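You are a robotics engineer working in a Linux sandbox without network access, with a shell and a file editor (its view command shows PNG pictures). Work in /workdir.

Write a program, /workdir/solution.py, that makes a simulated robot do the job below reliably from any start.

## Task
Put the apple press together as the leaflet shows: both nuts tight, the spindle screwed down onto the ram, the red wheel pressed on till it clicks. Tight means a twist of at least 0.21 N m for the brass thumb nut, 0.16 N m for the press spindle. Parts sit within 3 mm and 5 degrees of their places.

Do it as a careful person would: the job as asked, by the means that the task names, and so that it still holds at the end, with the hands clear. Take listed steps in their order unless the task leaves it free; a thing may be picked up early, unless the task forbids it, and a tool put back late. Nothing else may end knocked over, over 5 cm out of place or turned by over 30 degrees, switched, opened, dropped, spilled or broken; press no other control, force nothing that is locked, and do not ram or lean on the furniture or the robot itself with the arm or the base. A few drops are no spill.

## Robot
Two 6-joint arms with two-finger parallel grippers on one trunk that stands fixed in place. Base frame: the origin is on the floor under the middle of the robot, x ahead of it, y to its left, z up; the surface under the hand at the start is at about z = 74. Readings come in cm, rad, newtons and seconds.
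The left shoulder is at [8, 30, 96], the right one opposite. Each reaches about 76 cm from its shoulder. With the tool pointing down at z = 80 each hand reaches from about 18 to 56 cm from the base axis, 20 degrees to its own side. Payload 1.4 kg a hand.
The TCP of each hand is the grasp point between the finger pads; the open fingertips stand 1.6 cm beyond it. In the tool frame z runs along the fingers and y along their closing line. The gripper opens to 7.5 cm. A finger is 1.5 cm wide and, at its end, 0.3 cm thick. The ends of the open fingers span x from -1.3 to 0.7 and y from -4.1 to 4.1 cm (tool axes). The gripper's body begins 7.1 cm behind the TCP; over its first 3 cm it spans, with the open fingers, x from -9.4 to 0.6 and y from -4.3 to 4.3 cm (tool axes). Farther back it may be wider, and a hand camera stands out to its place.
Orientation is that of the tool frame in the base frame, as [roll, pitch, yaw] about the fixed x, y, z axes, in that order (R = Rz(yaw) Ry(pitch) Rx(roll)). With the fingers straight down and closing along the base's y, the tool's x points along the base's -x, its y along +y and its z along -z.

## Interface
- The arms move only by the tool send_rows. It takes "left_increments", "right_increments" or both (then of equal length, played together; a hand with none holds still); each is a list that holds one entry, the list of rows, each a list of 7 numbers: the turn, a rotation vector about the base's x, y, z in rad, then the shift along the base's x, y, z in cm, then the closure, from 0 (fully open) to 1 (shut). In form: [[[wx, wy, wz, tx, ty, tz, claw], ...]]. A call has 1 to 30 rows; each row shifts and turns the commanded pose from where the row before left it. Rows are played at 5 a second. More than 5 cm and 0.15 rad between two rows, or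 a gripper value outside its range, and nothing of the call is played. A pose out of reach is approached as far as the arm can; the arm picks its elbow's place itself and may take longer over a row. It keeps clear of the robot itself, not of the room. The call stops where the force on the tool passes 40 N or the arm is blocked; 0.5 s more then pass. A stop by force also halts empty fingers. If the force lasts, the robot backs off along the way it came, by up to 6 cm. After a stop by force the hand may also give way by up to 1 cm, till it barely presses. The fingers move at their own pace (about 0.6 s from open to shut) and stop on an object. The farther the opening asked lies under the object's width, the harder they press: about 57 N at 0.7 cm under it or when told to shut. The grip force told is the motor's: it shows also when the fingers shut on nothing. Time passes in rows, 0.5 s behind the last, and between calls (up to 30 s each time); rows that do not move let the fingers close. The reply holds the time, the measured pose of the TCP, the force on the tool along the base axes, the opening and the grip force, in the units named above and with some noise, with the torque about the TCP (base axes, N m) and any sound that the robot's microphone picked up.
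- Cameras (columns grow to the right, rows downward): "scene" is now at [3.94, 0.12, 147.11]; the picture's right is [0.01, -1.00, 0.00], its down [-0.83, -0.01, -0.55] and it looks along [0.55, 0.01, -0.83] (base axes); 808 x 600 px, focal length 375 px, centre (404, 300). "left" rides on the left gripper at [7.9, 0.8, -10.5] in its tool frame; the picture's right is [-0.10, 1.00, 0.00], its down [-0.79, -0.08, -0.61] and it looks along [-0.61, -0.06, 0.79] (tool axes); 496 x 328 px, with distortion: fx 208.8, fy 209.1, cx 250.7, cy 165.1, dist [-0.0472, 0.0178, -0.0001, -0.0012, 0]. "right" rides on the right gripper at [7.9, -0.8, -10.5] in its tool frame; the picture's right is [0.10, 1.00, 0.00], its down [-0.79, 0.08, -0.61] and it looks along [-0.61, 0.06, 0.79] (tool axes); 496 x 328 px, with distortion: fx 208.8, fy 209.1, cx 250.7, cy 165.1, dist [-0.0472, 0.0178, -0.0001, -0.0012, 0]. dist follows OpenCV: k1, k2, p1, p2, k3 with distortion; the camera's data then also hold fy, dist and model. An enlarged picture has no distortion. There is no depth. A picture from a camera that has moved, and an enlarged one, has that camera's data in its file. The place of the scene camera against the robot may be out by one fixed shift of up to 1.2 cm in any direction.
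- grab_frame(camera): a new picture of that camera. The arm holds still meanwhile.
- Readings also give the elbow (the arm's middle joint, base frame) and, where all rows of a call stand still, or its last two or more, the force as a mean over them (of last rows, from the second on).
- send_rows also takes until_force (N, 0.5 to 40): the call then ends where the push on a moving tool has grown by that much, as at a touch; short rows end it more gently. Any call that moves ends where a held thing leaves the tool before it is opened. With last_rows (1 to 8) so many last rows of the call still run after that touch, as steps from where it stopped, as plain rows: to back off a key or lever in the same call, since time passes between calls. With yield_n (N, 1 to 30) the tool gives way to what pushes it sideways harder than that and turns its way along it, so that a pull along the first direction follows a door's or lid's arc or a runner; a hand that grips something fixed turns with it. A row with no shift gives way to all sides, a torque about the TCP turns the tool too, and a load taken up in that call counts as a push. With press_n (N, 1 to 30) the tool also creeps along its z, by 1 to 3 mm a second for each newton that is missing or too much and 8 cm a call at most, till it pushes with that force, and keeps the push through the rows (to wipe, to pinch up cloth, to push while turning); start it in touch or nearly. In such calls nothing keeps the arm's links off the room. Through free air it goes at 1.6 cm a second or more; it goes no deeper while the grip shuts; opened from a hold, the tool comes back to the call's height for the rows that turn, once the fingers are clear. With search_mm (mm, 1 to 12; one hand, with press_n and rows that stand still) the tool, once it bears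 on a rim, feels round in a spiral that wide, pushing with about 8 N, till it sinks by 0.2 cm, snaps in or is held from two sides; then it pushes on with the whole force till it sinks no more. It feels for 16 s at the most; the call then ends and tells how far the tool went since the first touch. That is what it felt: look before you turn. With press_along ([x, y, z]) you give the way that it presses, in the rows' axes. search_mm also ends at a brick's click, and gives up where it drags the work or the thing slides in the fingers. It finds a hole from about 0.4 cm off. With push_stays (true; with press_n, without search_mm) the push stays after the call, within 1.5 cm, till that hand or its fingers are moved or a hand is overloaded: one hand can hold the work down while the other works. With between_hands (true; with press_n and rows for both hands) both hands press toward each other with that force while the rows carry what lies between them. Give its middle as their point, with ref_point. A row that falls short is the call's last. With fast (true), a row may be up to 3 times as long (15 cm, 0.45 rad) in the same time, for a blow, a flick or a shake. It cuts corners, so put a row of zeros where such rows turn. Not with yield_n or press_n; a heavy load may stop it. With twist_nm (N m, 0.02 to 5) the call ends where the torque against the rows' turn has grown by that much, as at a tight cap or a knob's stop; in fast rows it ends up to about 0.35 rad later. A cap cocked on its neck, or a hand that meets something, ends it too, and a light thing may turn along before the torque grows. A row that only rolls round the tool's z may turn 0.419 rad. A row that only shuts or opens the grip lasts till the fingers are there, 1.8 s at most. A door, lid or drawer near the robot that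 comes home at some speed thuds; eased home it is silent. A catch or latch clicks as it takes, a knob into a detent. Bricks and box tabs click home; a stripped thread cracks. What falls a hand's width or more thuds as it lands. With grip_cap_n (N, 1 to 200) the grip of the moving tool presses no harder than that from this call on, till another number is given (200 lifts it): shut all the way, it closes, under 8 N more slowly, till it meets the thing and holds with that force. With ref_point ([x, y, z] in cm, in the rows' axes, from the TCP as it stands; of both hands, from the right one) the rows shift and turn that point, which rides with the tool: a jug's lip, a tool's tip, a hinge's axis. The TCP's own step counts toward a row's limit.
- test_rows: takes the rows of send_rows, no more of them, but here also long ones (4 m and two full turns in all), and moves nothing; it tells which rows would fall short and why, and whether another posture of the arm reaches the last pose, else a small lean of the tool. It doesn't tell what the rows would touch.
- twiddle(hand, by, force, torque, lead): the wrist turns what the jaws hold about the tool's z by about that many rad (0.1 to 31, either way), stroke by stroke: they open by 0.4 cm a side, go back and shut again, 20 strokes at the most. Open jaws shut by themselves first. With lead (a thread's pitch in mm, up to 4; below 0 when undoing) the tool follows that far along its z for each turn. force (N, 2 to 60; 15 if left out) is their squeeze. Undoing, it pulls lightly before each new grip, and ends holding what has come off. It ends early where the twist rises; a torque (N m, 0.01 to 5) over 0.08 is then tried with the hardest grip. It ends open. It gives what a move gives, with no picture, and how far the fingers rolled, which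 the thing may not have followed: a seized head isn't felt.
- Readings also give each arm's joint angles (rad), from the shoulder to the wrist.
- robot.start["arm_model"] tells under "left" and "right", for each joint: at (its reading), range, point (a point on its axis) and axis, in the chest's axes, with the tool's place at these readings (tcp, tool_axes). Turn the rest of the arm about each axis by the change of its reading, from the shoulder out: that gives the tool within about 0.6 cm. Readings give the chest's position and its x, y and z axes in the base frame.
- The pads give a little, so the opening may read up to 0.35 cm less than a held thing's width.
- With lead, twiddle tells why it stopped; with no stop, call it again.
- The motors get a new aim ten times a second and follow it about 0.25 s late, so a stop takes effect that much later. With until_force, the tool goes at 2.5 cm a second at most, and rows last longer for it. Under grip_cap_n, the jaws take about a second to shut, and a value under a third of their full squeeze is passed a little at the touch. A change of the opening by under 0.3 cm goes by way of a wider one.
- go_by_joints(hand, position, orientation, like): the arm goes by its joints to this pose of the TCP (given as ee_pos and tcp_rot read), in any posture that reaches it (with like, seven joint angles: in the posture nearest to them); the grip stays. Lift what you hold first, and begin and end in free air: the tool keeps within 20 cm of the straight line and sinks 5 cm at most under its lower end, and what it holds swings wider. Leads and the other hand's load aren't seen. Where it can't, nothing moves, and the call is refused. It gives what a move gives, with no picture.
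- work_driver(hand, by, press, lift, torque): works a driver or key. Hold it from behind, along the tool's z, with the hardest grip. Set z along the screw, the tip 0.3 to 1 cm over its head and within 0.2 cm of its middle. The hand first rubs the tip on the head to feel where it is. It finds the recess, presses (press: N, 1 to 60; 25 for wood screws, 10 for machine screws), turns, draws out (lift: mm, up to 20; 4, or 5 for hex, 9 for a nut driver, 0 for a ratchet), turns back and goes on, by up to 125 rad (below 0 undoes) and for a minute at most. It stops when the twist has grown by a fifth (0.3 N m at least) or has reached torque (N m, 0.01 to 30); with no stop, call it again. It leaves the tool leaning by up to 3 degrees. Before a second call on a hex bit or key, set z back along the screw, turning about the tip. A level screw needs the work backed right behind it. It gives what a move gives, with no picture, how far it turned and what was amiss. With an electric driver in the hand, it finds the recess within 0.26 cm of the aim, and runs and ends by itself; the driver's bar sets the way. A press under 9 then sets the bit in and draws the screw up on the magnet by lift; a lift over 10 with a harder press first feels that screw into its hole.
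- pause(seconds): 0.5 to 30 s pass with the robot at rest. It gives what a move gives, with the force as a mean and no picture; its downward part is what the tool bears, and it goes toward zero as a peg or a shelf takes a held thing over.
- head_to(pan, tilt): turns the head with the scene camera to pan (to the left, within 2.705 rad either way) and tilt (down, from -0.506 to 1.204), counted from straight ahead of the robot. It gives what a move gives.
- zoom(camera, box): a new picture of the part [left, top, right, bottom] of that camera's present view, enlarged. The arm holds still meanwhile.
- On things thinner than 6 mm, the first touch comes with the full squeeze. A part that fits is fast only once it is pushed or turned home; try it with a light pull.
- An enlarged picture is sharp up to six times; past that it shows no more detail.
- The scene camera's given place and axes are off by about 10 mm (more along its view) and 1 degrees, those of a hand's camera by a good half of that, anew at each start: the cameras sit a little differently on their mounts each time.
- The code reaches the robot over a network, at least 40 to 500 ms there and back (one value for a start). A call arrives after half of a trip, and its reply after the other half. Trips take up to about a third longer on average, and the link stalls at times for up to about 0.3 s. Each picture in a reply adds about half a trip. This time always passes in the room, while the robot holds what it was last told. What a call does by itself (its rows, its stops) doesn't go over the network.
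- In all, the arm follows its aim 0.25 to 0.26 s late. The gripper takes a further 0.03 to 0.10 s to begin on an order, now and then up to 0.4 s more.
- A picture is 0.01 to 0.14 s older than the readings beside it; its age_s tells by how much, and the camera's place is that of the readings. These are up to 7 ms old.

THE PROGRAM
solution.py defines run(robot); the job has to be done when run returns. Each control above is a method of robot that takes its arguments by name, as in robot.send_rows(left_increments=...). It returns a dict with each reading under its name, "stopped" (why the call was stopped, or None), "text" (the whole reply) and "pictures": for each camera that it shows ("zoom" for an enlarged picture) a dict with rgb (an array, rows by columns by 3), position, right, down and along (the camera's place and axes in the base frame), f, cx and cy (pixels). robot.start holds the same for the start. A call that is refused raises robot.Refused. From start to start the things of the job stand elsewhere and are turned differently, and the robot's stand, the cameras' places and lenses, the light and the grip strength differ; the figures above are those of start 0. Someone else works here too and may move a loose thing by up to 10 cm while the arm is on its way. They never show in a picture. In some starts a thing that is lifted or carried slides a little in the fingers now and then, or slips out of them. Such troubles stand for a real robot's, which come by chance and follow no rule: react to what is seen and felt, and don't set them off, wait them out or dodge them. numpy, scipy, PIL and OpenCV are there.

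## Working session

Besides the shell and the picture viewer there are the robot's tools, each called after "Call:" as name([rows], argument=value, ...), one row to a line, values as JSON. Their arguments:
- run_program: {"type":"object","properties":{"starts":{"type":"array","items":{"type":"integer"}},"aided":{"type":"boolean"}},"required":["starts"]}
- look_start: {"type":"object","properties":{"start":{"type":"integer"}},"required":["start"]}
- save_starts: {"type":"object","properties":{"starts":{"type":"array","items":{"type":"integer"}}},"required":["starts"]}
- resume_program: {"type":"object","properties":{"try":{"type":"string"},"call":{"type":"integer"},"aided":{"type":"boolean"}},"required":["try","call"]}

Start 0 reads:
time_s: 0.0
left_ee_pos: [39.96, 29.91, 88.6]
left_tcp_rot: [-3.134, 0.012, 3.135]
left_ft_force: [-0.3, 0.7, -0.8]
left_wrist_torque: [0.02, 0.0, 0.0]
left_width: 7.49
left_gripper_force: 0.0
left_joint angles: [0.0, 0.464, 0.0, 1.625, 1.04, 1.564, -0.007]
left_elbow: [19.8, 30.0, 119.6]
right_ee_pos: [39.8, -30.03, 88.52]
right_tcp_rot: [-3.133, 0.009, -3.131]
right_ft_force: [0.4, 0.0, -0.6]
right_wrist_torque: [-0.01, 0.0, 0.03]
right_width: 7.49
right_gripper_force: 0.1
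right_joint angles: [0.003, 0.463, 0.0, 1.63, 1.04, 1.58, -0.007]
right_elbow: [19.8, -29.9, 119.61]
chest position: [-0.02, -0.01, 96.0]
chest axes: [[1.0, 0.0, 0.0], [0.0, 1.0, 0.0], [0.0, 0.0, 1.0]]
head pan, tilt: [0.014, 0.986]
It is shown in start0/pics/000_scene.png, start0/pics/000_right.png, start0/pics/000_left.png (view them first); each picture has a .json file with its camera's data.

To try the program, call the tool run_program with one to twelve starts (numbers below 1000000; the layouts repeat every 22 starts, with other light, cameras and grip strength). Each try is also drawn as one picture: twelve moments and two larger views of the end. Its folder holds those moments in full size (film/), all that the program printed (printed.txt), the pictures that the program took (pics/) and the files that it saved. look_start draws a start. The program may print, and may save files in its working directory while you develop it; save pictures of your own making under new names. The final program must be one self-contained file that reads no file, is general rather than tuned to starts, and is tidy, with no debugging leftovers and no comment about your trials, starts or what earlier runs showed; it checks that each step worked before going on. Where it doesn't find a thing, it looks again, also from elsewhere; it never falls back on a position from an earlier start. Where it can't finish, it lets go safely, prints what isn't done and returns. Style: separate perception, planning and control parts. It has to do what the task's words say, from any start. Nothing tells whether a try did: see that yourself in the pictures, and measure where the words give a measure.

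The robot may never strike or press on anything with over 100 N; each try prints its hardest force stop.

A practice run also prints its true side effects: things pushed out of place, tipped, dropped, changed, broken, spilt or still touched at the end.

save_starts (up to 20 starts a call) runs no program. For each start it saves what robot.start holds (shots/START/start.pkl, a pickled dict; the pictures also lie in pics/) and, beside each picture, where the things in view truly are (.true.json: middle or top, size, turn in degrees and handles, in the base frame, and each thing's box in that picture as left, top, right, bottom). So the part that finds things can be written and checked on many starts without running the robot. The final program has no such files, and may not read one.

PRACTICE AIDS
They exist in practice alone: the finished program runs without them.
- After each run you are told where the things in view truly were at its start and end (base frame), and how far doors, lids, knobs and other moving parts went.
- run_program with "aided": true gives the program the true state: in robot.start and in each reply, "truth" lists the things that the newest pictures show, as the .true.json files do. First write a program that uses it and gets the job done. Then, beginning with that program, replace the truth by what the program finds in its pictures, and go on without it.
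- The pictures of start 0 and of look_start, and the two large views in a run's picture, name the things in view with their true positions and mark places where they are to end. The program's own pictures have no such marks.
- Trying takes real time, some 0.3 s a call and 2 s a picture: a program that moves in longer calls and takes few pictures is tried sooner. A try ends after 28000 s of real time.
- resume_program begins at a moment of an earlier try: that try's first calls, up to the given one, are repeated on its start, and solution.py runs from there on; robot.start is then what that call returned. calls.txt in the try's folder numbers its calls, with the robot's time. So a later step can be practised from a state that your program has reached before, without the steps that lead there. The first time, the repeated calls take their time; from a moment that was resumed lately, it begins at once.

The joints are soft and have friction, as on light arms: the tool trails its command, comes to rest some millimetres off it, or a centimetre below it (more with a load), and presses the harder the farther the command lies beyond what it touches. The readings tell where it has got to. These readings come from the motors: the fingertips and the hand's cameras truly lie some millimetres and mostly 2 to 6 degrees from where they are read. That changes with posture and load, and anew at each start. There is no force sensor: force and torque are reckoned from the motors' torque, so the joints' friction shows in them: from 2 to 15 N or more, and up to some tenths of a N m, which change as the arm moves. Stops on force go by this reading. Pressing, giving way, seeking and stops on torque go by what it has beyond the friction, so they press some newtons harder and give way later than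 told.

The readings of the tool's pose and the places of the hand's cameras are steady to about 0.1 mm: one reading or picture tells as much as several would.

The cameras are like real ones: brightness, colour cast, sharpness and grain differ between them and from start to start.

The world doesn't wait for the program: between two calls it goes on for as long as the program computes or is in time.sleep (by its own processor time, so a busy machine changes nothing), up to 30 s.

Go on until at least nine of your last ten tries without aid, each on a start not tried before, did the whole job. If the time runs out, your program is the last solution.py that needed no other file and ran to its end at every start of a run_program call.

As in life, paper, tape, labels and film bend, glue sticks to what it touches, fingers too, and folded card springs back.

```bash
cd /workdir; ls -laR . | head -50; cat start0/pics/*.json; nproc; python3 -c "import cv2,scipy,numpy,sys;print(cv2.__version__,scipy.__version__,numpy.__version__,sys.version)"
```

```text
.:
total 16
drwxr-xr-x  4 agent agent 4096 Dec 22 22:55 .
drwxr-xr-x 22 root  root  4096 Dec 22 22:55 ..
drwxr-xr-x  2 agent agent 4096 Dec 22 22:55 pics
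drwxr-xr-x  3 agent agent 4096 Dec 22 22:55 start0

./pics:
total 8
drwxr-xr-x 2 agent agent 4096 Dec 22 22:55 .
drwxr-xr-x 4 agent agent 4096 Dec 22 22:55 ..

./start0:
total 12
drwxr-xr-x 3 agent agent 4096 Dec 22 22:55 .
drwxr-xr-x 4 agent agent 4096 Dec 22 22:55 ..
drwxr-xr-x 2 agent agent 4096 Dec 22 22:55 pics

./start0/pics:
total 1144
drwxr-xr-x 2 agent agent   4096 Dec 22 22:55 .
drwxr-xr-x 3 agent agent   4096 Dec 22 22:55 ..
-rw-r--r-- 1 agent agent    277 Jan  1  1970 000_left.json
-rw-r--r-- 1 agent agent 221770 Jan  1  1970 000_left.png
-rw-r--r-- 1 agent agent    274 Jan  1  1970 000_right.json
-rw-r--r-- 1 agent agent 214856 Jan  1  1970 000_right.png
-rw-r--r-- 1 agent agent    194 Jan  1  1970 000_scene.json
-rw-r--r-- 1 agent agent 704791 Jan  1  1970 000_scene.png
{"position": [31.89, 30.83, 98.98], "right": [0.1057, 0.9943, -0.0065], "down": [0.7792, -0.0788, 0.6218], "along": [0.6178, -0.0708, -0.7832], "f": 208.8, "cx": 250.7, "cy": 165.1, "fy": 209.1, "dist": [-0.0472, 0.0178, -0.0001, -0.0012, 0], "model": "radial", "age_s": 0.031}{"position": [31.84, -30.82, 98.94], "right": [-0.107, 0.9942, -0.0103], "down": [0.7813, 0.0904, 0.6176], "along": [0.615, 0.058, -0.7864], "f": 208.8, "cx": 250.7, "cy": 165.1, "fy": 209.1, "dist": [-0.0472, 0.0178, -0.0001, -0.0012, 0], "model": "radial", "age_s": 0.044}{"position": [3.94, 0.12, 147.11], "right": [0.0139, -0.9999, 0.0], "down": [-0.8341, -0.0116, -0.5515], "along": [0.5515, 0.0077, -0.8342], "f": 374.8, "cx": 404.0, "cy": 300.0, "age_s": 0.043}2
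4.12.0 1.16.1 2.3.5 3.13.15 (main, Aug  5 2026, 12:25:43) [GCC 15.3.0]
```

View /workdir/start0/pics/000_scene.png

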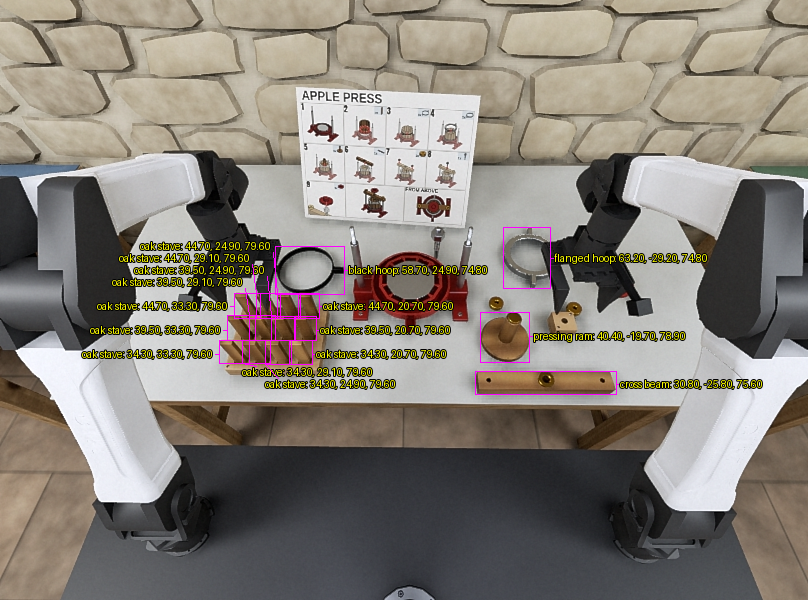

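View /workdir/start0/pics/000_right.png

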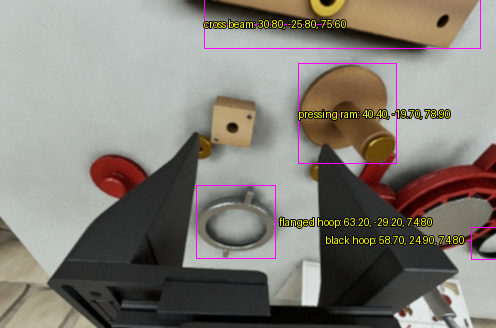

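View /workdir/start0/pics/000_left.png

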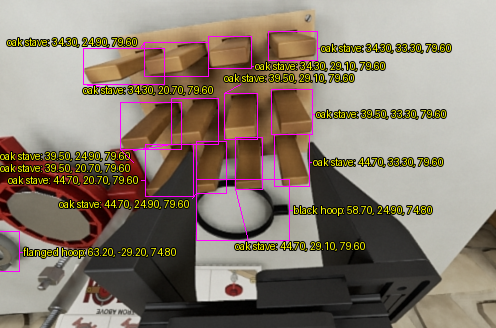

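Call:
save_starts(starts=[0,1,2,3,4,5,6,7,8,9,10,11,12,13,14,15,16,17,18,19])

```text
shots/0: start.pkl, pics/000_scene.true.json, pics/000_right.true.json, pics/000_left.true.json
shots/1: start.pkl, pics/000_scene.true.json, pics/000_right.true.json, pics/000_left.true.json
shots/2: start.pkl, pics/000_scene.true.json, pics/000_right.true.json, pics/000_left.true.json
shots/3: start.pkl, pics/000_scene.true.json, pics/000_right.true.json, pics/000_left.true.json
shots/4: start.pkl, pics/000_scene.true.json, pics/000_right.true.json, pics/000_left.true.json
shots/5: start.pkl, pics/000_scene.true.json, pics/000_right.true.json, pics/000_left.true.json
shots/6: start.pkl, pics/000_scene.true.json, pics/000_right.true.json, pics/000_left.true.json
shots/7: start.pkl, pics/000_scene.true.json, pics/000_right.true.json, pics/000_left.true.json
shots/8: start.pkl, pics/000_scene.true.json, pics/000_right.true.json, pics/000_left.true.json
shots/9: start.pkl, pics/000_scene.true.json, pics/000_right.true.json, pics/000_left.true.json
shots/10: start.pkl, pics/000_scene.true.json, pics/000_right.true.json, pics/000_left.true.json
shots/11: start.pkl, pics/000_scene.true.json, pics/000_right.true.json, pics/000_left.true.json
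shots/12: start.pkl, pics/000_scene.true.json, pics/000_right.true.json, pics/000_left.true.json
shots/13: start.pkl, pics/000_scene.true.json, pics/000_right.true.json, pics/000_left.true.json
shots/14: start.pkl, pics/000_scene.true.json, pics/000_right.true.json, pics/000_left.true.json
shots/15: start.pkl, pics/000_scene.true.json, pics/000_right.true.json, pics/000_left.true.json
shots/16: start.pkl, pics/000_scene.true.json, pics/000_right.true.json, pics/000_left.true.json
shots/17: start.pkl, pics/000_scene.true.json, pics/000_right.true.json, pics/000_left.true.json
shots/18: start.pkl, pics/000_scene.true.json, pics/000_right.true.json, pics/000_left.true.json
shots/19: start.pkl, pics/000_scene.true.json, pics/000_right.true.json, pics/000_left.true.json
```

```bash
cd /workdir; cat > solution.py <<'EOF'
import numpy as np, cv2, json
def run(robot):
    print(robot.start.keys())
    for k,v in robot.start.items():
        if k not in ('pictures',): print(k, v)
    print([m for m in dir(robot) if not m.startswith('_')])
    for i,b in enumerate([[290,80,490,230],[295,95,385,165],[385,95,475,165],[295,138,385,208],[385,138,475,208],[300,175,380,230],[345,175,425,230],[395,178,475,232],[340,215,480,330],[210,235,350,385],[470,215,630,400],[470,285,600,370],[490,220,570,295],[270,235,350,300]]):
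        r=robot.zoom(camera='scene',box=b)
        p=r['pictures']['zoom']
        print(r['text'], p['rgb'].shape, {k:v for k,v in p.items() if k!='rgb'})
EOF
```

```text
(no output)
```

Call:
run_program(starts=[0], aided=true)

```text
start 0: the program ran to its end; ended at 6 s after 14 calls; force stops 0; side effects: none; picture: runs/002_start0/film.png
truly, at the start (base frame, cm): oak stave middle [34.3, 33.3, 79.6], turned -90.0 degrees; oak stave middle [34.3, 29.1, 79.6], turned -90.0 degrees; oak stave middle [34.3, 24.9, 79.6], turned -90.0 degrees; oak stave middle [34.3, 20.7, 79.6], turned -90.0 degrees; oak stave middle [39.5, 33.3, 79.6], turned -90.0 degrees; oak stave middle [39.5, 29.1, 79.6], turned -90.0 degrees; oak stave middle [39.5, 24.9, 79.6], turned -90.0 degrees; oak stave middle [39.5, 20.7, 79.6], turned -90.0 degrees; oak stave middle [44.7, 33.3, 79.6], turned -90.0 degrees; oak stave middle [44.7, 29.1, 79.6], turned -90.0 degrees; oak stave middle [44.7, 24.9, 79.6], turned -90.0 degrees; oak stave middle [44.7, 20.7, 79.6], turned -90.0 degrees; black hoop middle [58.7, 24.9, 74.8], turned 89.0 degrees; flanged hoop middle [63.2, -29.2, 74.8], turned 173.0 degrees; pressing ram middle [40.4, -19.7, 78.9], turned 99.0 degrees; cross beam middle [30.8, -25.8, 75.6], turned -90.0 degrees
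truly, at the end (base frame, cm): oak stave middle [34.3, 33.3, 79.6], turned -90.0 degrees; oak stave middle [34.3, 29.1, 79.6], turned -90.0 degrees; oak stave middle [34.3, 24.9, 79.6], turned -90.0 degrees; oak stave middle [34.3, 20.7, 79.6], turned -90.0 degrees; oak stave middle [39.5, 33.3, 79.6], turned -90.0 degrees; oak stave middle [39.5, 29.1, 79.6], turned -90.0 degrees; oak stave middle [39.5, 24.9, 79.6], turned -90.0 degrees; oak stave middle [39.5, 20.7, 79.6], turned -90.0 degrees; oak stave middle [44.7, 33.3, 79.6], turned -90.0 degrees; oak stave middle [44.7, 29.1, 79.6], turned -90.0 degrees; oak stave middle [44.7, 24.9, 79.6], turned -90.0 degrees; oak stave middle [44.7, 20.7, 79.6], turned -90.0 degrees; black hoop middle [58.7, 24.9, 74.8], turned 89.0 degrees; flanged hoop middle [63.2, -29.2, 74.8], turned 173.0 degrees; pressing ram middle [40.4, -19.7, 78.9], turned 99.0 degrees; cross beam middle [30.8, -25.8, 75.6], turned -90.0 degrees
1050.4, 'cy': 1284.8, 'age_s': 0.043}
10.10 times; it has an f, cx and cy of its own (600, 808, 3) {'position': array([3.9400e+00, 1.2000e-01, 1.4711e+02]), 'right': array([ 0.0139, -0.9999,  0.    ]), 'down': array([-0.8341, -0.0116, -0.5515]), 'along': array([ 0.5515,  0.0077, -0.8342]), 'f': 3785.8, 'cx': 595.9, 'cy': 1284.8, 'age_s': 0.038}
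10.10 times; it has an f, cx and cy of its own (600, 808, 3) {'position': array([3.9400e+00, 1.2000e-01, 1.4711e+02]), 'right': array([ 0.0139, -0.9999,  0.    ]), 'down': array([-0.8341, -0.0116, -0.5515]), 'along': array([ 0.5515,  0.0077, -0.8342]), 'f': 3785.8, 'cx': 90.9, 'cy': 1259.5, 'age_s': 0.033}
5.22 times; it has an f, cx and cy of its own (600, 808, 3) {'position': array([3.9400e+00, 1.2000e-01, 1.4711e+02]), 'right': array([ 0.0139, -0.9999,  0.    ]), 'down': array([-0.8341, -0.0116, -0.5515]), 'along': array([ 0.5515,  0.0077, -0.8342]), 'f': 1955.6, 'cx': 372.7, 'cy': 443.5, 'age_s': 0.018}
4.00 times; it has an f, cx and cy of its own (600, 808, 3) {'position': array([3.9400e+00, 1.2000e-01, 1.4711e+02]), 'right': array([ 0.0139, -0.9999,  0.    ]), 'down': array([-0.8341, -0.0116, -0.5515]), 'along': array([ 0.5515,  0.0077, -0.8342]), 'f': 1499.3, 'cx': 900.0, 'cy': 260.0, 'age_s': 0.036}
3.24 times; it has an f, cx and cy of its own (600, 808, 3) {'position': array([3.9400e+00, 1.2000e-01, 1.4711e+02]), 'right': array([ 0.0139, -0.9999,  0.    ]), 'down': array([-0.8341, -0.0116, -0.5515]), 'along': array([ 0.5515,  0.0077, -0.8342]), 'f': 1215.7, 'cx': -69.5, 'cy': 275.7, 'age_s': 0.031}
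6.22 times; it has an f, cx and cy of its own (600, 808, 3) {'position': array([3.9400e+00, 1.2000e-01, 1.4711e+02]), 'right': array([ 0.0139, -0.9999,  0.    ]), 'down': array([-0.8341, -0.0116, -0.5515]), 'along': array([ 0.5515,  0.0077, -0.8342]), 'f': 2329.7, 'cx': -410.2, 'cy': 129.1, 'age_s': 0.016}
8.00 times; it has an f, cx and cy of its own (600, 808, 3) {'position': array([3.9400e+00, 1.2000e-01, 1.4711e+02]), 'right': array([ 0.0139, -0.9999,  0.    ]), 'down': array([-0.8341, -0.0116, -0.5515]), 'along': array([ 0.5515,  0.0077, -0.8342]), 'f': 2998.7, 'cx': -604.0, 'cy': 640.0, 'age_s': 0.021}
9.23 times; it has an f, cx and cy of its own (600, 808, 3) {'position': array([3.9400e+00, 1.2000e-01, 1.4711e+02]), 'right': array([ 0.0139, -0.9999,  0.    ]), 'down': array([-0.8341, -0.0116, -0.5515]), 'along': array([ 0.5515,  0.0077, -0.8342]), 'f': 3460.0, 'cx': 1271.7, 'cy': 600.0, 'age_s': 0.016}
```

```bash
cd /workdir; ls -R runs | head -60; head -c 7000 runs/002_start0/printed.txt; cat shots/0/pics/000_scene.true.json | head -c 3000
```

```text
runs:
002_start0

runs/002_start0:
calls.txt
film
film.png
pics
printed.txt
solution.py

runs/002_start0/film:
00_0s.png
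01_0s.png
02_0s.png
03_5s.png
04_5s.png
05_5s.png
06_5s.png
07_5s.png
08_5s.png
09_6s.png
10_6s.png
11_6s.png

runs/002_start0/pics:
000_left.json
000_left.png
000_right.json
000_right.png
000_scene.json
000_scene.png
001_zoom.json
001_zoom.png
002_zoom.json
002_zoom.png
003_zoom.json
003_zoom.png
004_zoom.json
004_zoom.png
005_zoom.json
005_zoom.png
006_zoom.json
006_zoom.png
007_zoom.json
007_zoom.png
008_zoom.json
008_zoom.png
009_zoom.json
009_zoom.png
010_zoom.json
010_zoom.png
011_zoom.json
011_zoom.png
012_zoom.json
012_zoom.png
013_zoom.json
013_zoom.png
015_zoom.json
015_zoom.png
dict_keys(['stopped', 'text', 'time_s', 'left_ee_pos', 'left_tcp_rot', 'left_ft_force', 'left_wrist_torque', 'left_width', 'left_gripper_force', 'left_joint angles', 'left_elbow', 'right_ee_pos', 'right_tcp_rot', 'right_ft_force', 'right_wrist_torque', 'right_width', 'right_gripper_force', 'right_joint angles', 'right_elbow', 'chest position', 'chest axes', 'head pan, tilt', 'truth', 'pictures', 'arm_model'])
stopped None
text time_s: 0.0
left_ee_pos: [39.96, 29.91, 88.6]
left_tcp_rot: [-3.134, 0.012, 3.135]
left_ft_force: [-0.3, 0.7, -0.8]
left_wrist_torque: [0.02, 0.0, 0.0]
left_width: 7.49
left_gripper_force: 0.0
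left_joint angles: [0.0, 0.464, 0.0, 1.625, 1.04, 1.564, -0.007]
left_elbow: [19.8, 30.0, 119.6]
right_ee_pos: [39.8, -30.03, 88.52]
right_tcp_rot: [-3.133, 0.009, -3.131]
right_ft_force: [0.4, 0.0, -0.6]
right_wrist_torque: [-0.01, 0.0, 0.03]
right_width: 7.49
right_gripper_force: 0.1
right_joint angles: [0.003, 0.463, 0.0, 1.63, 1.04, 1.58, -0.007]
right_elbow: [19.8, -29.9, 119.61]
chest position: [-0.02, -0.01, 96.0]
chest axes: [[1.0, 0.0, 0.0], [0.0, 1.0, 0.0], [0.0, 0.0, 1.0]]
head pan, tilt: [0.014, 0.986]
time_s 0.0
left_ee_pos [39.96, 29.91, 88.6]
left_tcp_rot [-3.134, 0.012, 3.135]
left_ft_force [-0.3, 0.7, -0.8]
left_wrist_torque [0.02, 0.0, 0.0]
left_width 7.49
left_gripper_force 0.0
left_joint angles [0.0, 0.464, 0.0, 1.625, 1.04, 1.564, -0.007]
left_elbow [19.8, 30.0, 119.6]
right_ee_pos [39.8, -30.03, 88.52]
right_tcp_rot [-3.133, 0.009, -3.131]
right_ft_force [0.4, 0.0, -0.6]
right_wrist_torque [-0.01, 0.0, 0.03]
right_width 7.49
right_gripper_force 0.1
right_joint angles [0.003, 0.463, 0.0, 1.63, 1.04, 1.58, -0.007]
right_elbow [19.8, -29.9, 119.61]
chest position [-0.02, -0.01, 96.0]
chest axes [[1.0, 0.0, 0.0], [0.0, 1.0, 0.0], [0.0, 0.0, 1.0]]
head pan, tilt [0.014, 0.986]
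truth [{'name': 'oak stave', 'centre': [34.3, 33.3, 79.6], 'size': [2.4, 1.0, 10.0], 'yaw': -90.0, 'tilt': 0, 'foot_top_z': [74.6, 84.6]}, {'name': 'oak stave', 'centre': [34.3, 29.1, 79.6], 'size': [2.4, 1.0, 10.0], 'yaw': -90.0, 'tilt': 0, 'foot_top_z': [74.6, 84.6]}, {'name': 'oak stave', 'centre': [34.3, 24.9, 79.6], 'size': [2.4, 1.0, 10.0], 'yaw': -90.0, 'tilt': 0, 'foot_top_z': [74.6, 84.6]}, {'name': 'oak stave', 'centre': [34.3, 20.7, 79.6], 'size': [2.4, 1.0, 10.0], 'yaw': -90.0, 'tilt': 0, 'foot_top_z': [74.6, 84.6]}, {'name': 'oak stave', 'centre': [39.5, 33.3, 79.6], 'size': [2.4, 1.0, 10.0], 'yaw': -90.0, 'tilt': 0, 'foot_top_z': [74.6, 84.6]}, {'name': 'oak stave', 'centre': [39.5, 29.1, 79.6], 'size': [2.4, 1.0, 10.0], 'yaw': -90.0, 'tilt': 0, 'foot_top_z': [74.6, 84.6]}, {'name': 'oak stave', 'centre': [39.5, 24.9, 79.6], 'size': [2.4, 1.0, 10.0], 'yaw': -90.0, 'tilt': 0, 'foot_top_z': [74.6, 84.6]}, {'name': 'oak stave', 'centre': [39.5, 20.7, 79.6], 'size': [2.4, 1.0, 10.0], 'yaw': -90.0, 'tilt': 0, 'foot_top_z': [74.6, 84.6]}, {'name': 'oak stave', 'centre': [44.7, 33.3, 79.6], 'size': [2.4, 1.0, 10.0], 'yaw': -90.0, 'tilt': 0, 'foot_top_z': [74.6, 84.6]}, {'name': 'oak stave', 'centre': [44.7, 29.1, 79.6], 'size': [2.4, 1.0, 10.0], 'yaw': -90.0, 'tilt': 0, 'foot_top_z': [74.6, 84.6]}, {'name': 'oak stave', 'centre': [44.7, 24.9, 79.6], 'size': [2.4, 1.0, 10.0], 'yaw': -90.0, 'tilt': 0, 'foot_top_z': [74.6, 84.6]}, {'name': 'oak stave', 'centre': [44.7, 20.7, 79.6], 'size': [2.4, 1.0, 10.0], 'yaw': -90.0, 'tilt': 0, 'foot_top_z': [74.6, 84.6]}, {'name': 'black hoop', 'centre': [58.7, 24.9, 74.8], 'size': [18.0, 13.3, 1.6], 'yaw': 89.0, 'tilt': 0, 'foot_top_z': [74.0, 75.6]}, {'name': 'flanged hoop', 'centre': [63.2, -29.2, 74.8], 'size': [18.0, 13.3,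 1.6], 'yaw': 173.0, 'tilt': 0, 'foot_top_z': [74.0, 75.6]}, {'name': 'pressing ram', 'centre': [40.4, -19.7, 78.9], 'size': [9.8, 9.8, 9.8], 'yaw': 99.0, 'tilt': 0, 'foot_top_z': [74.0, 83.8]}, {'name': 'cross beam', 'centre': [30.8, -25.8, 75.6], 'size': [25.6, 3.6, 3.2], 'yaw': -90.0, 'tilt': 0, 'foot_top_z': [74.0, 77.2]}]
arm_model {'left': {'at': [0.00017, 0.46426, 0.0, 1.6249, 1.04057, 1.56382, -0.00733], 'range': [[-2.58309, 3.01942], [-1.53589, 2.05949], [0.0, 0.0], [0.03491, 3.05433], [-1.53589, 1.53589], [0.03491, 3.10669], [-2.05949, 2.05949]], 'point': [[6.0, 30.0, -4.09], [8.0, 30.0, 0.0], [8.0, 30.0, 0.0], [19.82, 29.99, 23.61], [44.07, 29.99, 16.68], [48.11, 29.99, 9.33], [44.2, 29.97, 5.75]], 'axis': [[0.0, 0.0, -1.0], [0.0002, 1.0, 0.0], [0.0, 0.0, 0.0], [0.0002, 1.0, 0.0], [0.0002, 1.0, 0.0], [0.9999, -0.0002, 0.0118], [-0.0118, 0.0069, 0.9999]], 'slides': [False, False, False, False, False, False, False], 'tcp': [39.96, 29.91, -7.4], 'tool_axes': [[-0.9999, 0.0076, -0.0119], [0.0077, 0.9999, -0.0068], [0.0118, -0.0069, -0.9999]]}, 'right': {'at': [0.00367, 0.46286, 0.0, 1.63101, 1.03934, 1.57935, -0.00628], 'range': [[-2.58309, 3.01942], [-1.53589, 2.05949], [0.0, 0.0], [0.03491, 3.05433], [-1.53589, 1.53589], [0.03491, 3.10669], [-2.05949, 2.05949]], 'point': [[6.0, -30.0, -4.09], [8.0, -29.99, 0.0], [8.0, -29.99, 0.0], [19.79, -29.95, 23.62], [44.01, -29.86, 16.58], [48.02, -29.85, 9.21], [44.1, -29.89, 5.65]], 'axis': [[0.0, 0.0, 1.0], [-0.0036, 1.0, 0.0], [0.0, 0.0, 0.0], [-0.0036, 1.0, 0.0], [-0.0036, 1.0, 0.0], [-1.0, -0.0036, -0.0084], [0.0084, -0.0086, -0.9999]], 'slides': [False, False, False, False, False, False, False], 'tcp': [39.81, -30.05, -7.48], 'tool_axes': [[-0.9999, -0.0099, -0.0083], [-0.0099, 0.9999, -0.0087], [0.0084, -0.0086, -0.9999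]]}}
['Refused', 'start']
4.00 times; it has an f, cx and cy of its own (600, 808, 3) {'position': array([3.9400e+00, 1.2000e-01, 1.4711e+02]), 'right': array([ 0.0139, -0.9999,  0.    ]), 'down': array([-0.8341, -0.0116, -0.5515]), 'along': array([ 0.5515,  0.0077, -0.8342]), 'f': 1499.3, 'cx': 460.0, 'cy': 880.0, 'age_s': 0.032}
8.57 times; it has an f, cx and cy of its own (600, 808, 3) {'position': array([3.9400e+00, 1.2000e-01, 1.4711e+02]), 'right': array([ 0.0139, -0.9999,  0.    ]), 'down': array([-0.8341, -0.0116, -0.5515]), 'along': array([ 0.5515,  0.0077, -0.8342]), 'f': 3212.9, 'cx': 952.6, 'cy': 1757.1, 'age_s': 0.027}
8.57 times; it has an f, cx and cy of its own (600, 808, 3) {'position': array([3.9400e+00, 1.2000e-01, 1.4711e+02]), 'right': array([ 0.0139, -0.9999,  0.    ]), 'down': array([-0.8341, -0.0116, -0.5515]), 'along': array([ 0.5515,  0.0077, -0.8342]), 'f': 3212.9, 'cx': 181.1, 'cy': 1757.1, 'age_s': 0.045}
8.57 times; it has an f, cx and cy of its own (600, 808, 3) {'position': array([3.9400e+00, 1.2000e-01, 1.4711e+02]), 'right': array([ 0.0139, -0.9999,  0.    ]), 'down': array([-0.8341, -0.0116, -0.5515]), 'along': array([ 0.5515,  0.0077, -0.8342]), 'f': 3212.9, 'cx': 952.6, 'cy': 1388.6, 'age_s': 0.04}
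8.57 times; it has an f, cx and cy of its own (600, 808, 3) {'position': array([3.9400e+00, 1.2000e-01, 1.4711e+02]), 'right': array([ 0.0139, -0.9999,  0.    ]), 'down': array([-0.8341, -0.0116, -0.5515]), 'along': array([ 0.5515,  0.0077, -0.8342]), 'f': 3212.9, 'cx': 181.1, 'cy': 1388.6, 'age_s': {"time_s": 0.0, "things": [{"name": "oak stave", "centre": [34.3, 33.3, 79.6], "size": [2.4, 1.0, 10.0], "yaw": -90.0, "tilt": 0, "foot_top_z": [74.6, 84.6], "box": [219, 340, 249, 363]}, {"name": "oak stave", "centre": [34.3, 29.1, 79.6], "size": [2.4, 1.0, 10.0], "yaw": -90.0, "tilt": 0, "foot_top_z": [74.6, 84.6], "box": [242, 340, 270, 363]}, {"name": "oak stave", "centre": [34.3, 24.9, 79.6], "size": [2.4, 1.0, 10.0], "yaw": -90.0, "tilt": 0, "foot_top_z": [74.6, 84.6], "box": [265, 340, 291, 364]}, {"name": "oak stave", "centre": [34.3, 20.7, 79.6], "size": [2.4, 1.0, 10.0], "yaw": -90.0, "tilt": 0, "foot_top_z": [74.6, 84.6], "box": [289, 340, 312, 364]}, {"name": "oak stave", "centre": [39.5, 33.3, 79.6], "size": [2.4, 1.0, 10.0], "yaw": -90.0, "tilt": 0, "foot_top_z": [74.6, 84.6], "box": [227, 315, 255, 340]}, {"name": "oak stave", "centre": [39.5, 29.1, 79.6], "size": [2.4, 1.0, 10.0], "yaw": -90.0, "tilt": 0, "foot_top_z": [74.6, 84.6], "box": [249, 315, 275, 340]}, {"name": "oak stave", "centre": [39.5, 24.9, 79.6], "size": [2.4, 1.0, 10.0], "yaw": -90.0, "tilt": 0, "foot_top_z": [74.6, 84.6], "box": [271, 316, 295, 340]}, {"name": "oak stave", "centre": [39.5, 20.7, 79.6], "size": [2.4, 1.0, 10.0], "yaw": -90.0, "tilt": 0, "foot_top_z": [74.6, 84.6], "box": [294, 316, 316, 340]}, {"name": "oak stave", "centre": [44.7, 33.3, 79.6], "size": [2.4, 1.0, 10.0], "yaw": -90.0, "tilt": 0, "foot_top_z": [74.6, 84.6], "box": [234, 293, 260, 318]}, {"name": "oak stave", "centre":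 [44.7, 29.1, 79.6], "size": [2.4, 1.0, 10.0], "yaw": -90.0, "tilt": 0, "foot_top_z": [74.6, 84.6], "box": [256, 293, 280, 318]}, {"name": "oak stave", "centre": [44.7, 24.9, 79.6], "size": [2.4, 1.0, 10.0], "yaw": -90.0, "tilt": 0, "foot_top_z": [74.6, 84.6], "box": [277, 293, 300, 318]}, {"name": "oak stave", "centre": [44.7, 20.7, 79.6], "size": [2.4, 1.0, 10.0], "yaw": -90.0, "tilt": 0, "foot_top_z": [74.6, 84.6], "box": [298, 293, 319, 318]}, {"name": "black hoop", "centre": [58.7, 24.9, 74.8], "size": [18.0, 13.3, 1.6], "yaw": 89.0, "tilt": 0, "foot_top_z": [74.0, 75.6], "box": [275, 246, 344, 294]}, {"name": "flanged hoop", "centre": [63.2, -29.2, 74.8], "size": [18.0, 13.3, 1.6], "yaw": 173.0, "tilt": 0, "foot_top_z": [74.0, 75.6], "box": [503, 227, 550, 288]}, {"name": "pressing ram", "centre": [40.4, -19.7, 78.9], "size": [9.8, 9.8, 9.8], "yaw": 99.0, "tilt": 0, "foot_top_z": [74.0, 83.8], "box": [480, 312, 529, 362]}, {"name": "cross beam", "centre": [30.8, -25.8, 75.6], "size": [25.6, 3.6, 3.2], "yaw": -90.0, "tilt": 0, "foot_top_z": [74.0, 77.2], "box": [475, 371, 616, 394]}]}
```

View /workdir/runs/002_start0/pics/001_zoom.png

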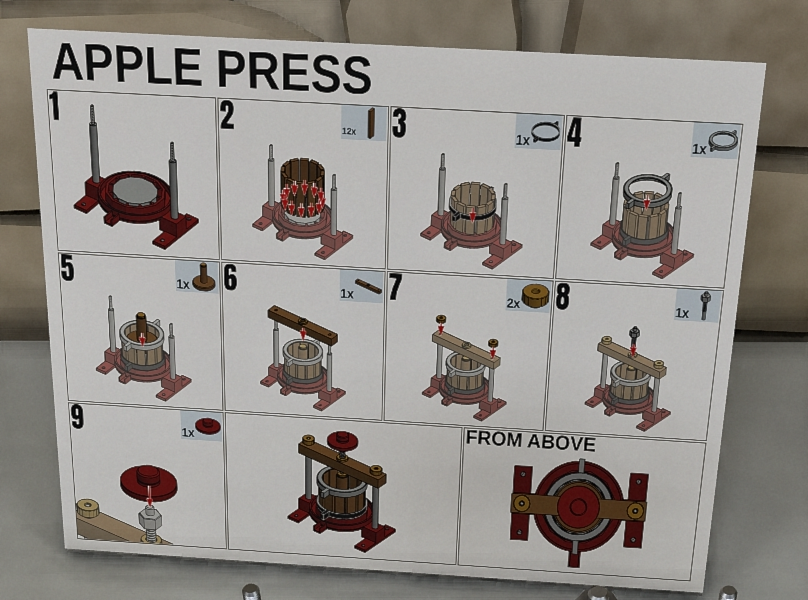

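View /workdir/runs/002_start0/pics/002_zoom.png

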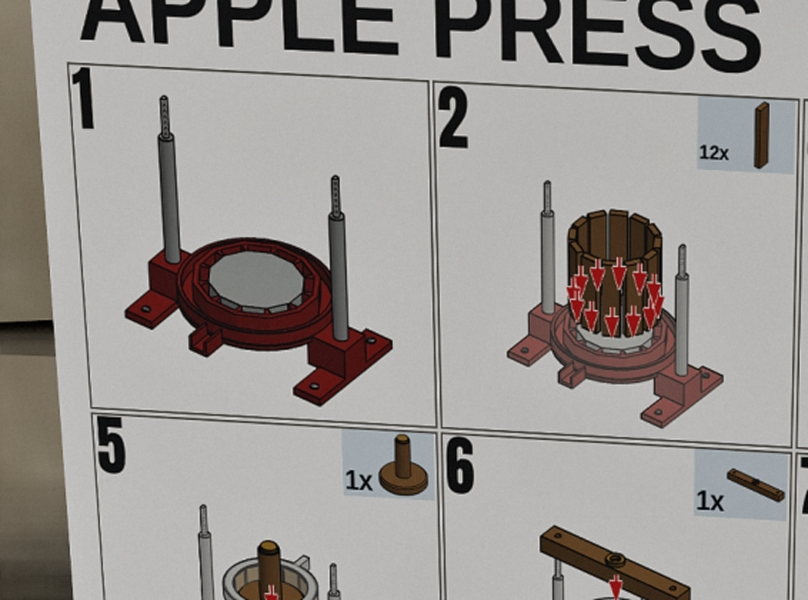

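View /workdir/runs/002_start0/pics/003_zoom.png

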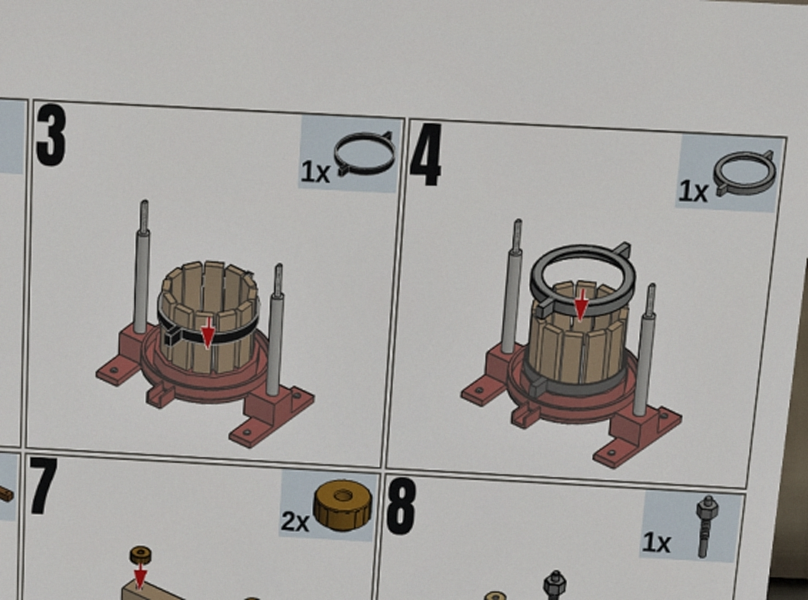

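View /workdir/runs/002_start0/pics/004_zoom.png

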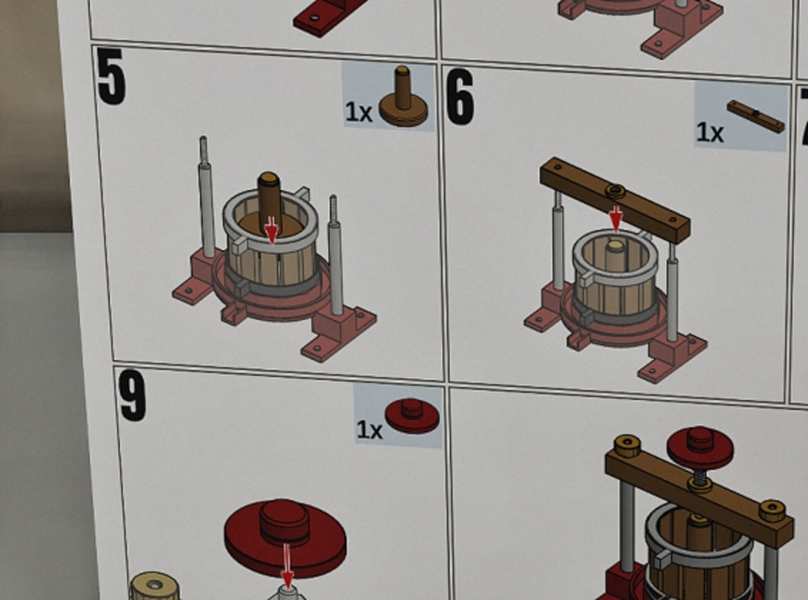

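View /workdir/runs/002_start0/pics/005_zoom.png

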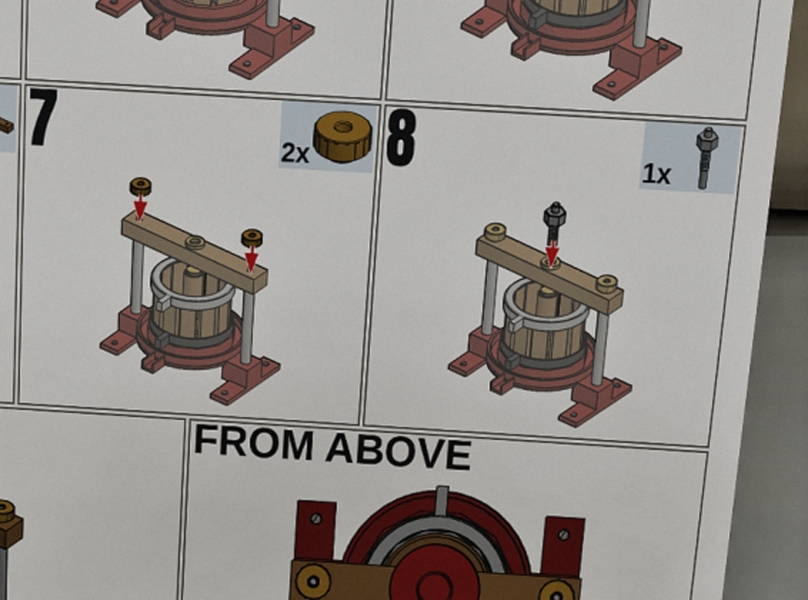

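View /workdir/runs/002_start0/pics/007_zoom.png

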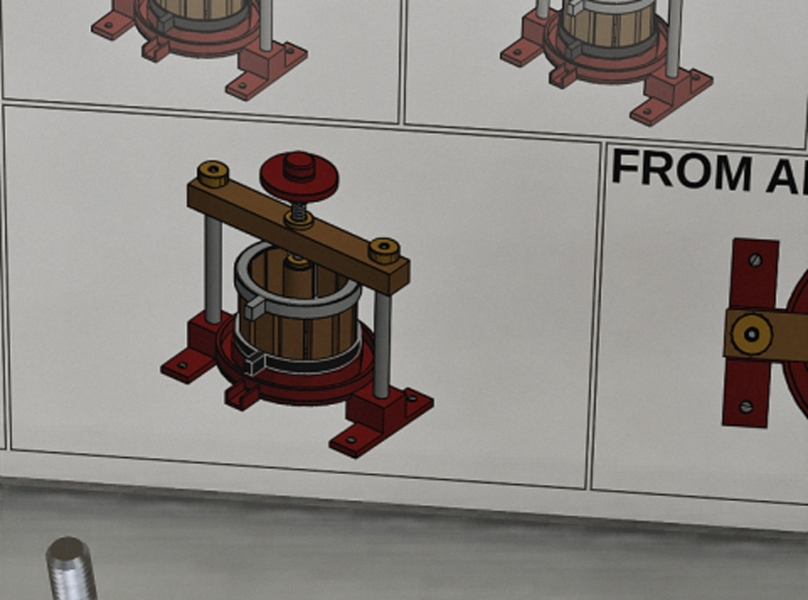

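View /workdir/runs/002_start0/pics/008_zoom.png

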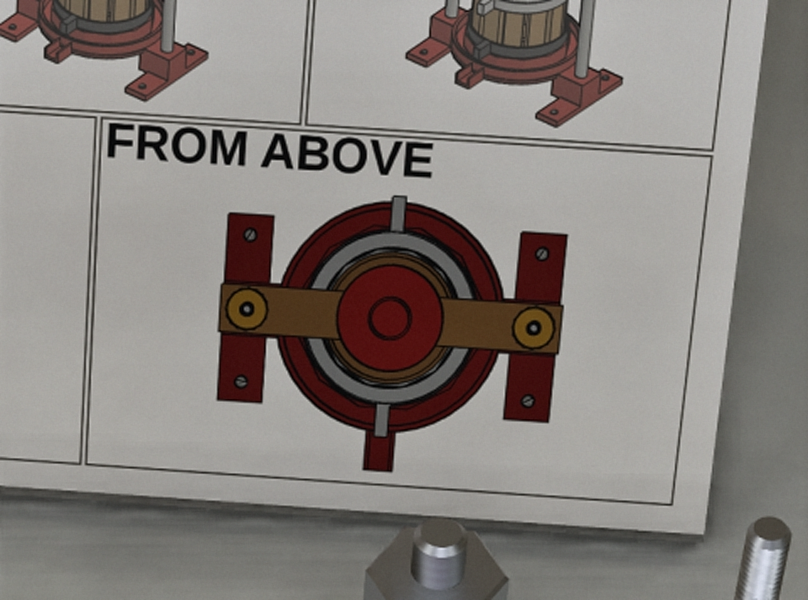

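View /workdir/runs/002_start0/pics/009_zoom.png

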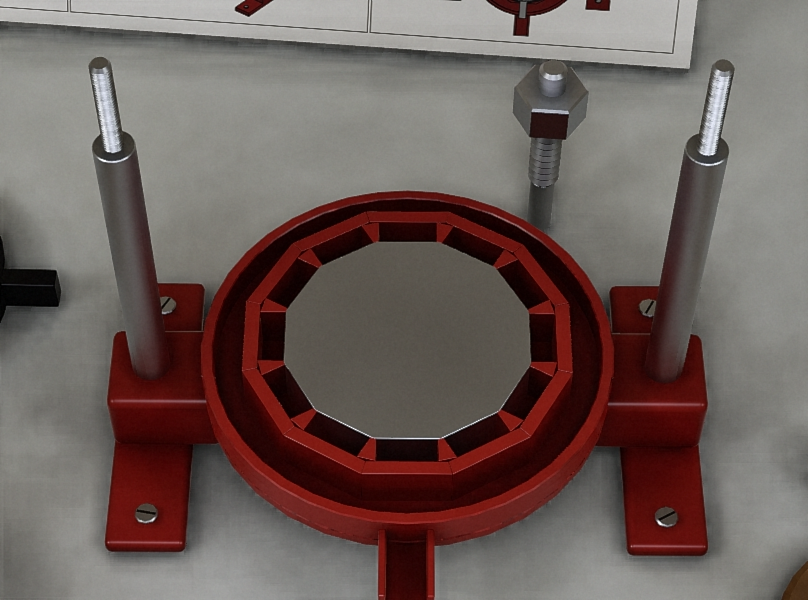

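View /workdir/runs/002_start0/film.png

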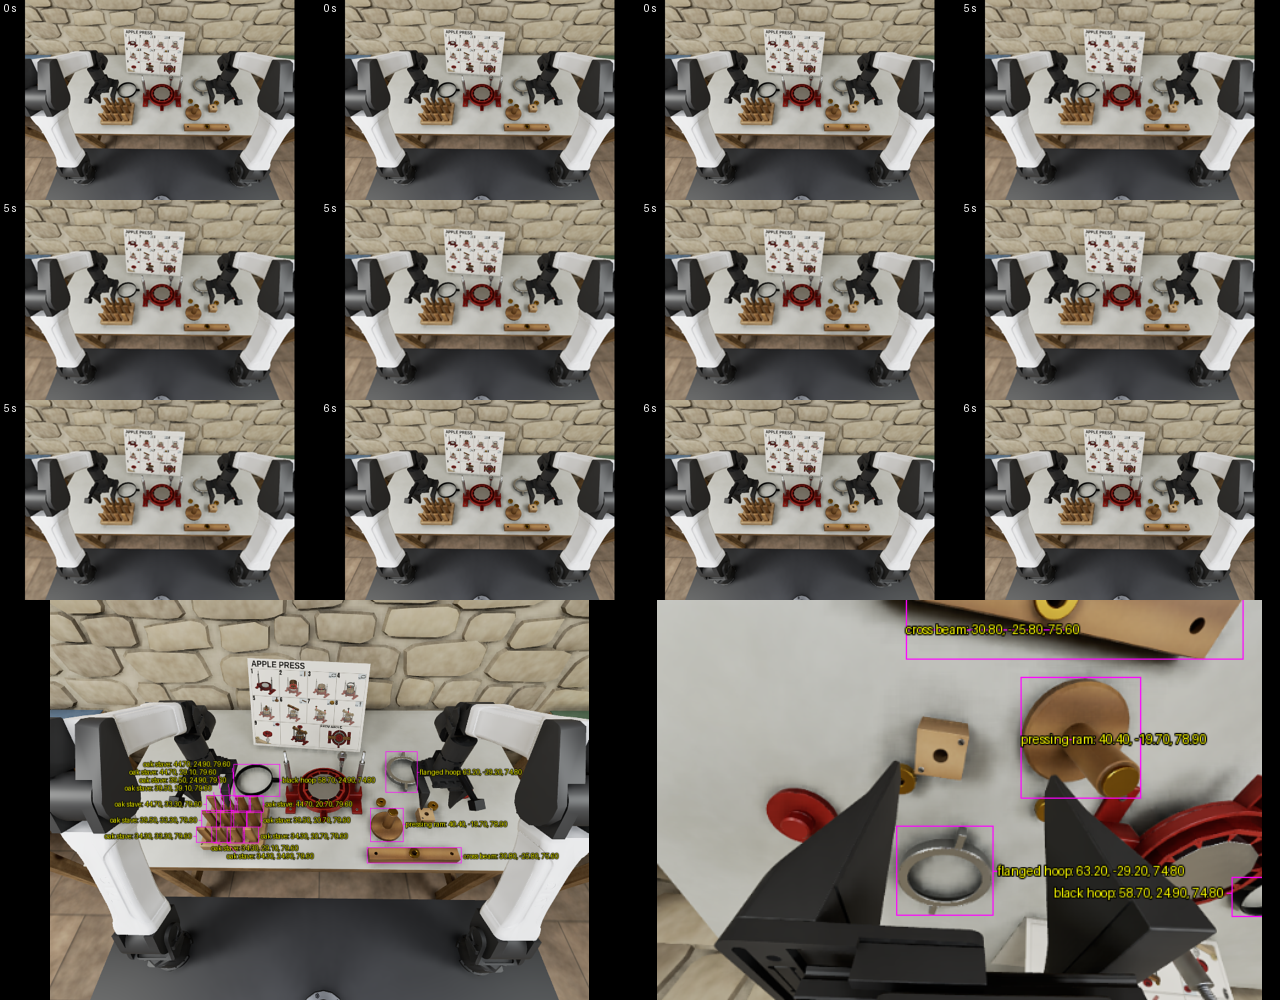

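```bash
cd /workdir; cat > mont.py <<'EOF'
import sys, cv2, numpy as np
def mont(files,out,cols=2,crop=None,scale=1.0,label=True):
    ims=[]
    for f in files:
        im=cv2.imread(f) if isinstance(f,str) else f.copy()
        if crop: im=im[crop[1]:crop[3],crop[0]:crop[2]]
        if scale!=1: im=cv2.resize(im,None,fx=scale,fy=scale,interpolation=cv2.INTER_CUBIC if scale>1 else cv2.INTER_AREA)
        im=np.ascontiguousarray(im)
        if label and isinstance(f,str): cv2.putText(im,'/'.join(f.split('/')[-3:]).replace('/pics','').replace('.png',''),(3,14),0,0.45,(0,255,255),1)
        ims.append(im)
    h=max(i.shape[0] for i in ims); w=max(i.shape[1] for i in ims)
    rows=(len(ims)+cols-1)//cols
    M=np.zeros((h*rows,w*cols,3),np.uint8)
    for k,i in enumerate(ims):
        M[k//cols*h:k//cols*h+i.shape[0],k%cols*w:k%cols*w+i.shape[1]]=i
    cv2.imwrite(out,M)
if __name__=='__main__':
    mont(sys.argv[4:],sys.argv[1],int(sys.argv[2]),scale=float(sys.argv[3]))
EOF
mkdir -p v; ls shots/1 shots/1/pics
python3 -c "
from mont import *
mont([f'shots/{i}/pics/000_scene.png' for i in range(10)],'v/a.png',2,crop=(110,70,700,420),scale=1.2)
mont([f'shots/{i}/pics/000_scene.png' for i in range(10,20)],'v/b.png',2,crop=(110,70,700,420),scale=1.2)
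mont([f'runs/002_start0/pics/{i:03d}_zoom.png' for i in (10,11,12,13)],'v/c.png',2)
"
```

```text
shots/1:
pics
start.pkl

shots/1/pics:
000_left.json
000_left.png
000_left.true.json
000_right.json
000_right.png
000_right.true.json
000_scene.json
000_scene.png
000_scene.true.json
```

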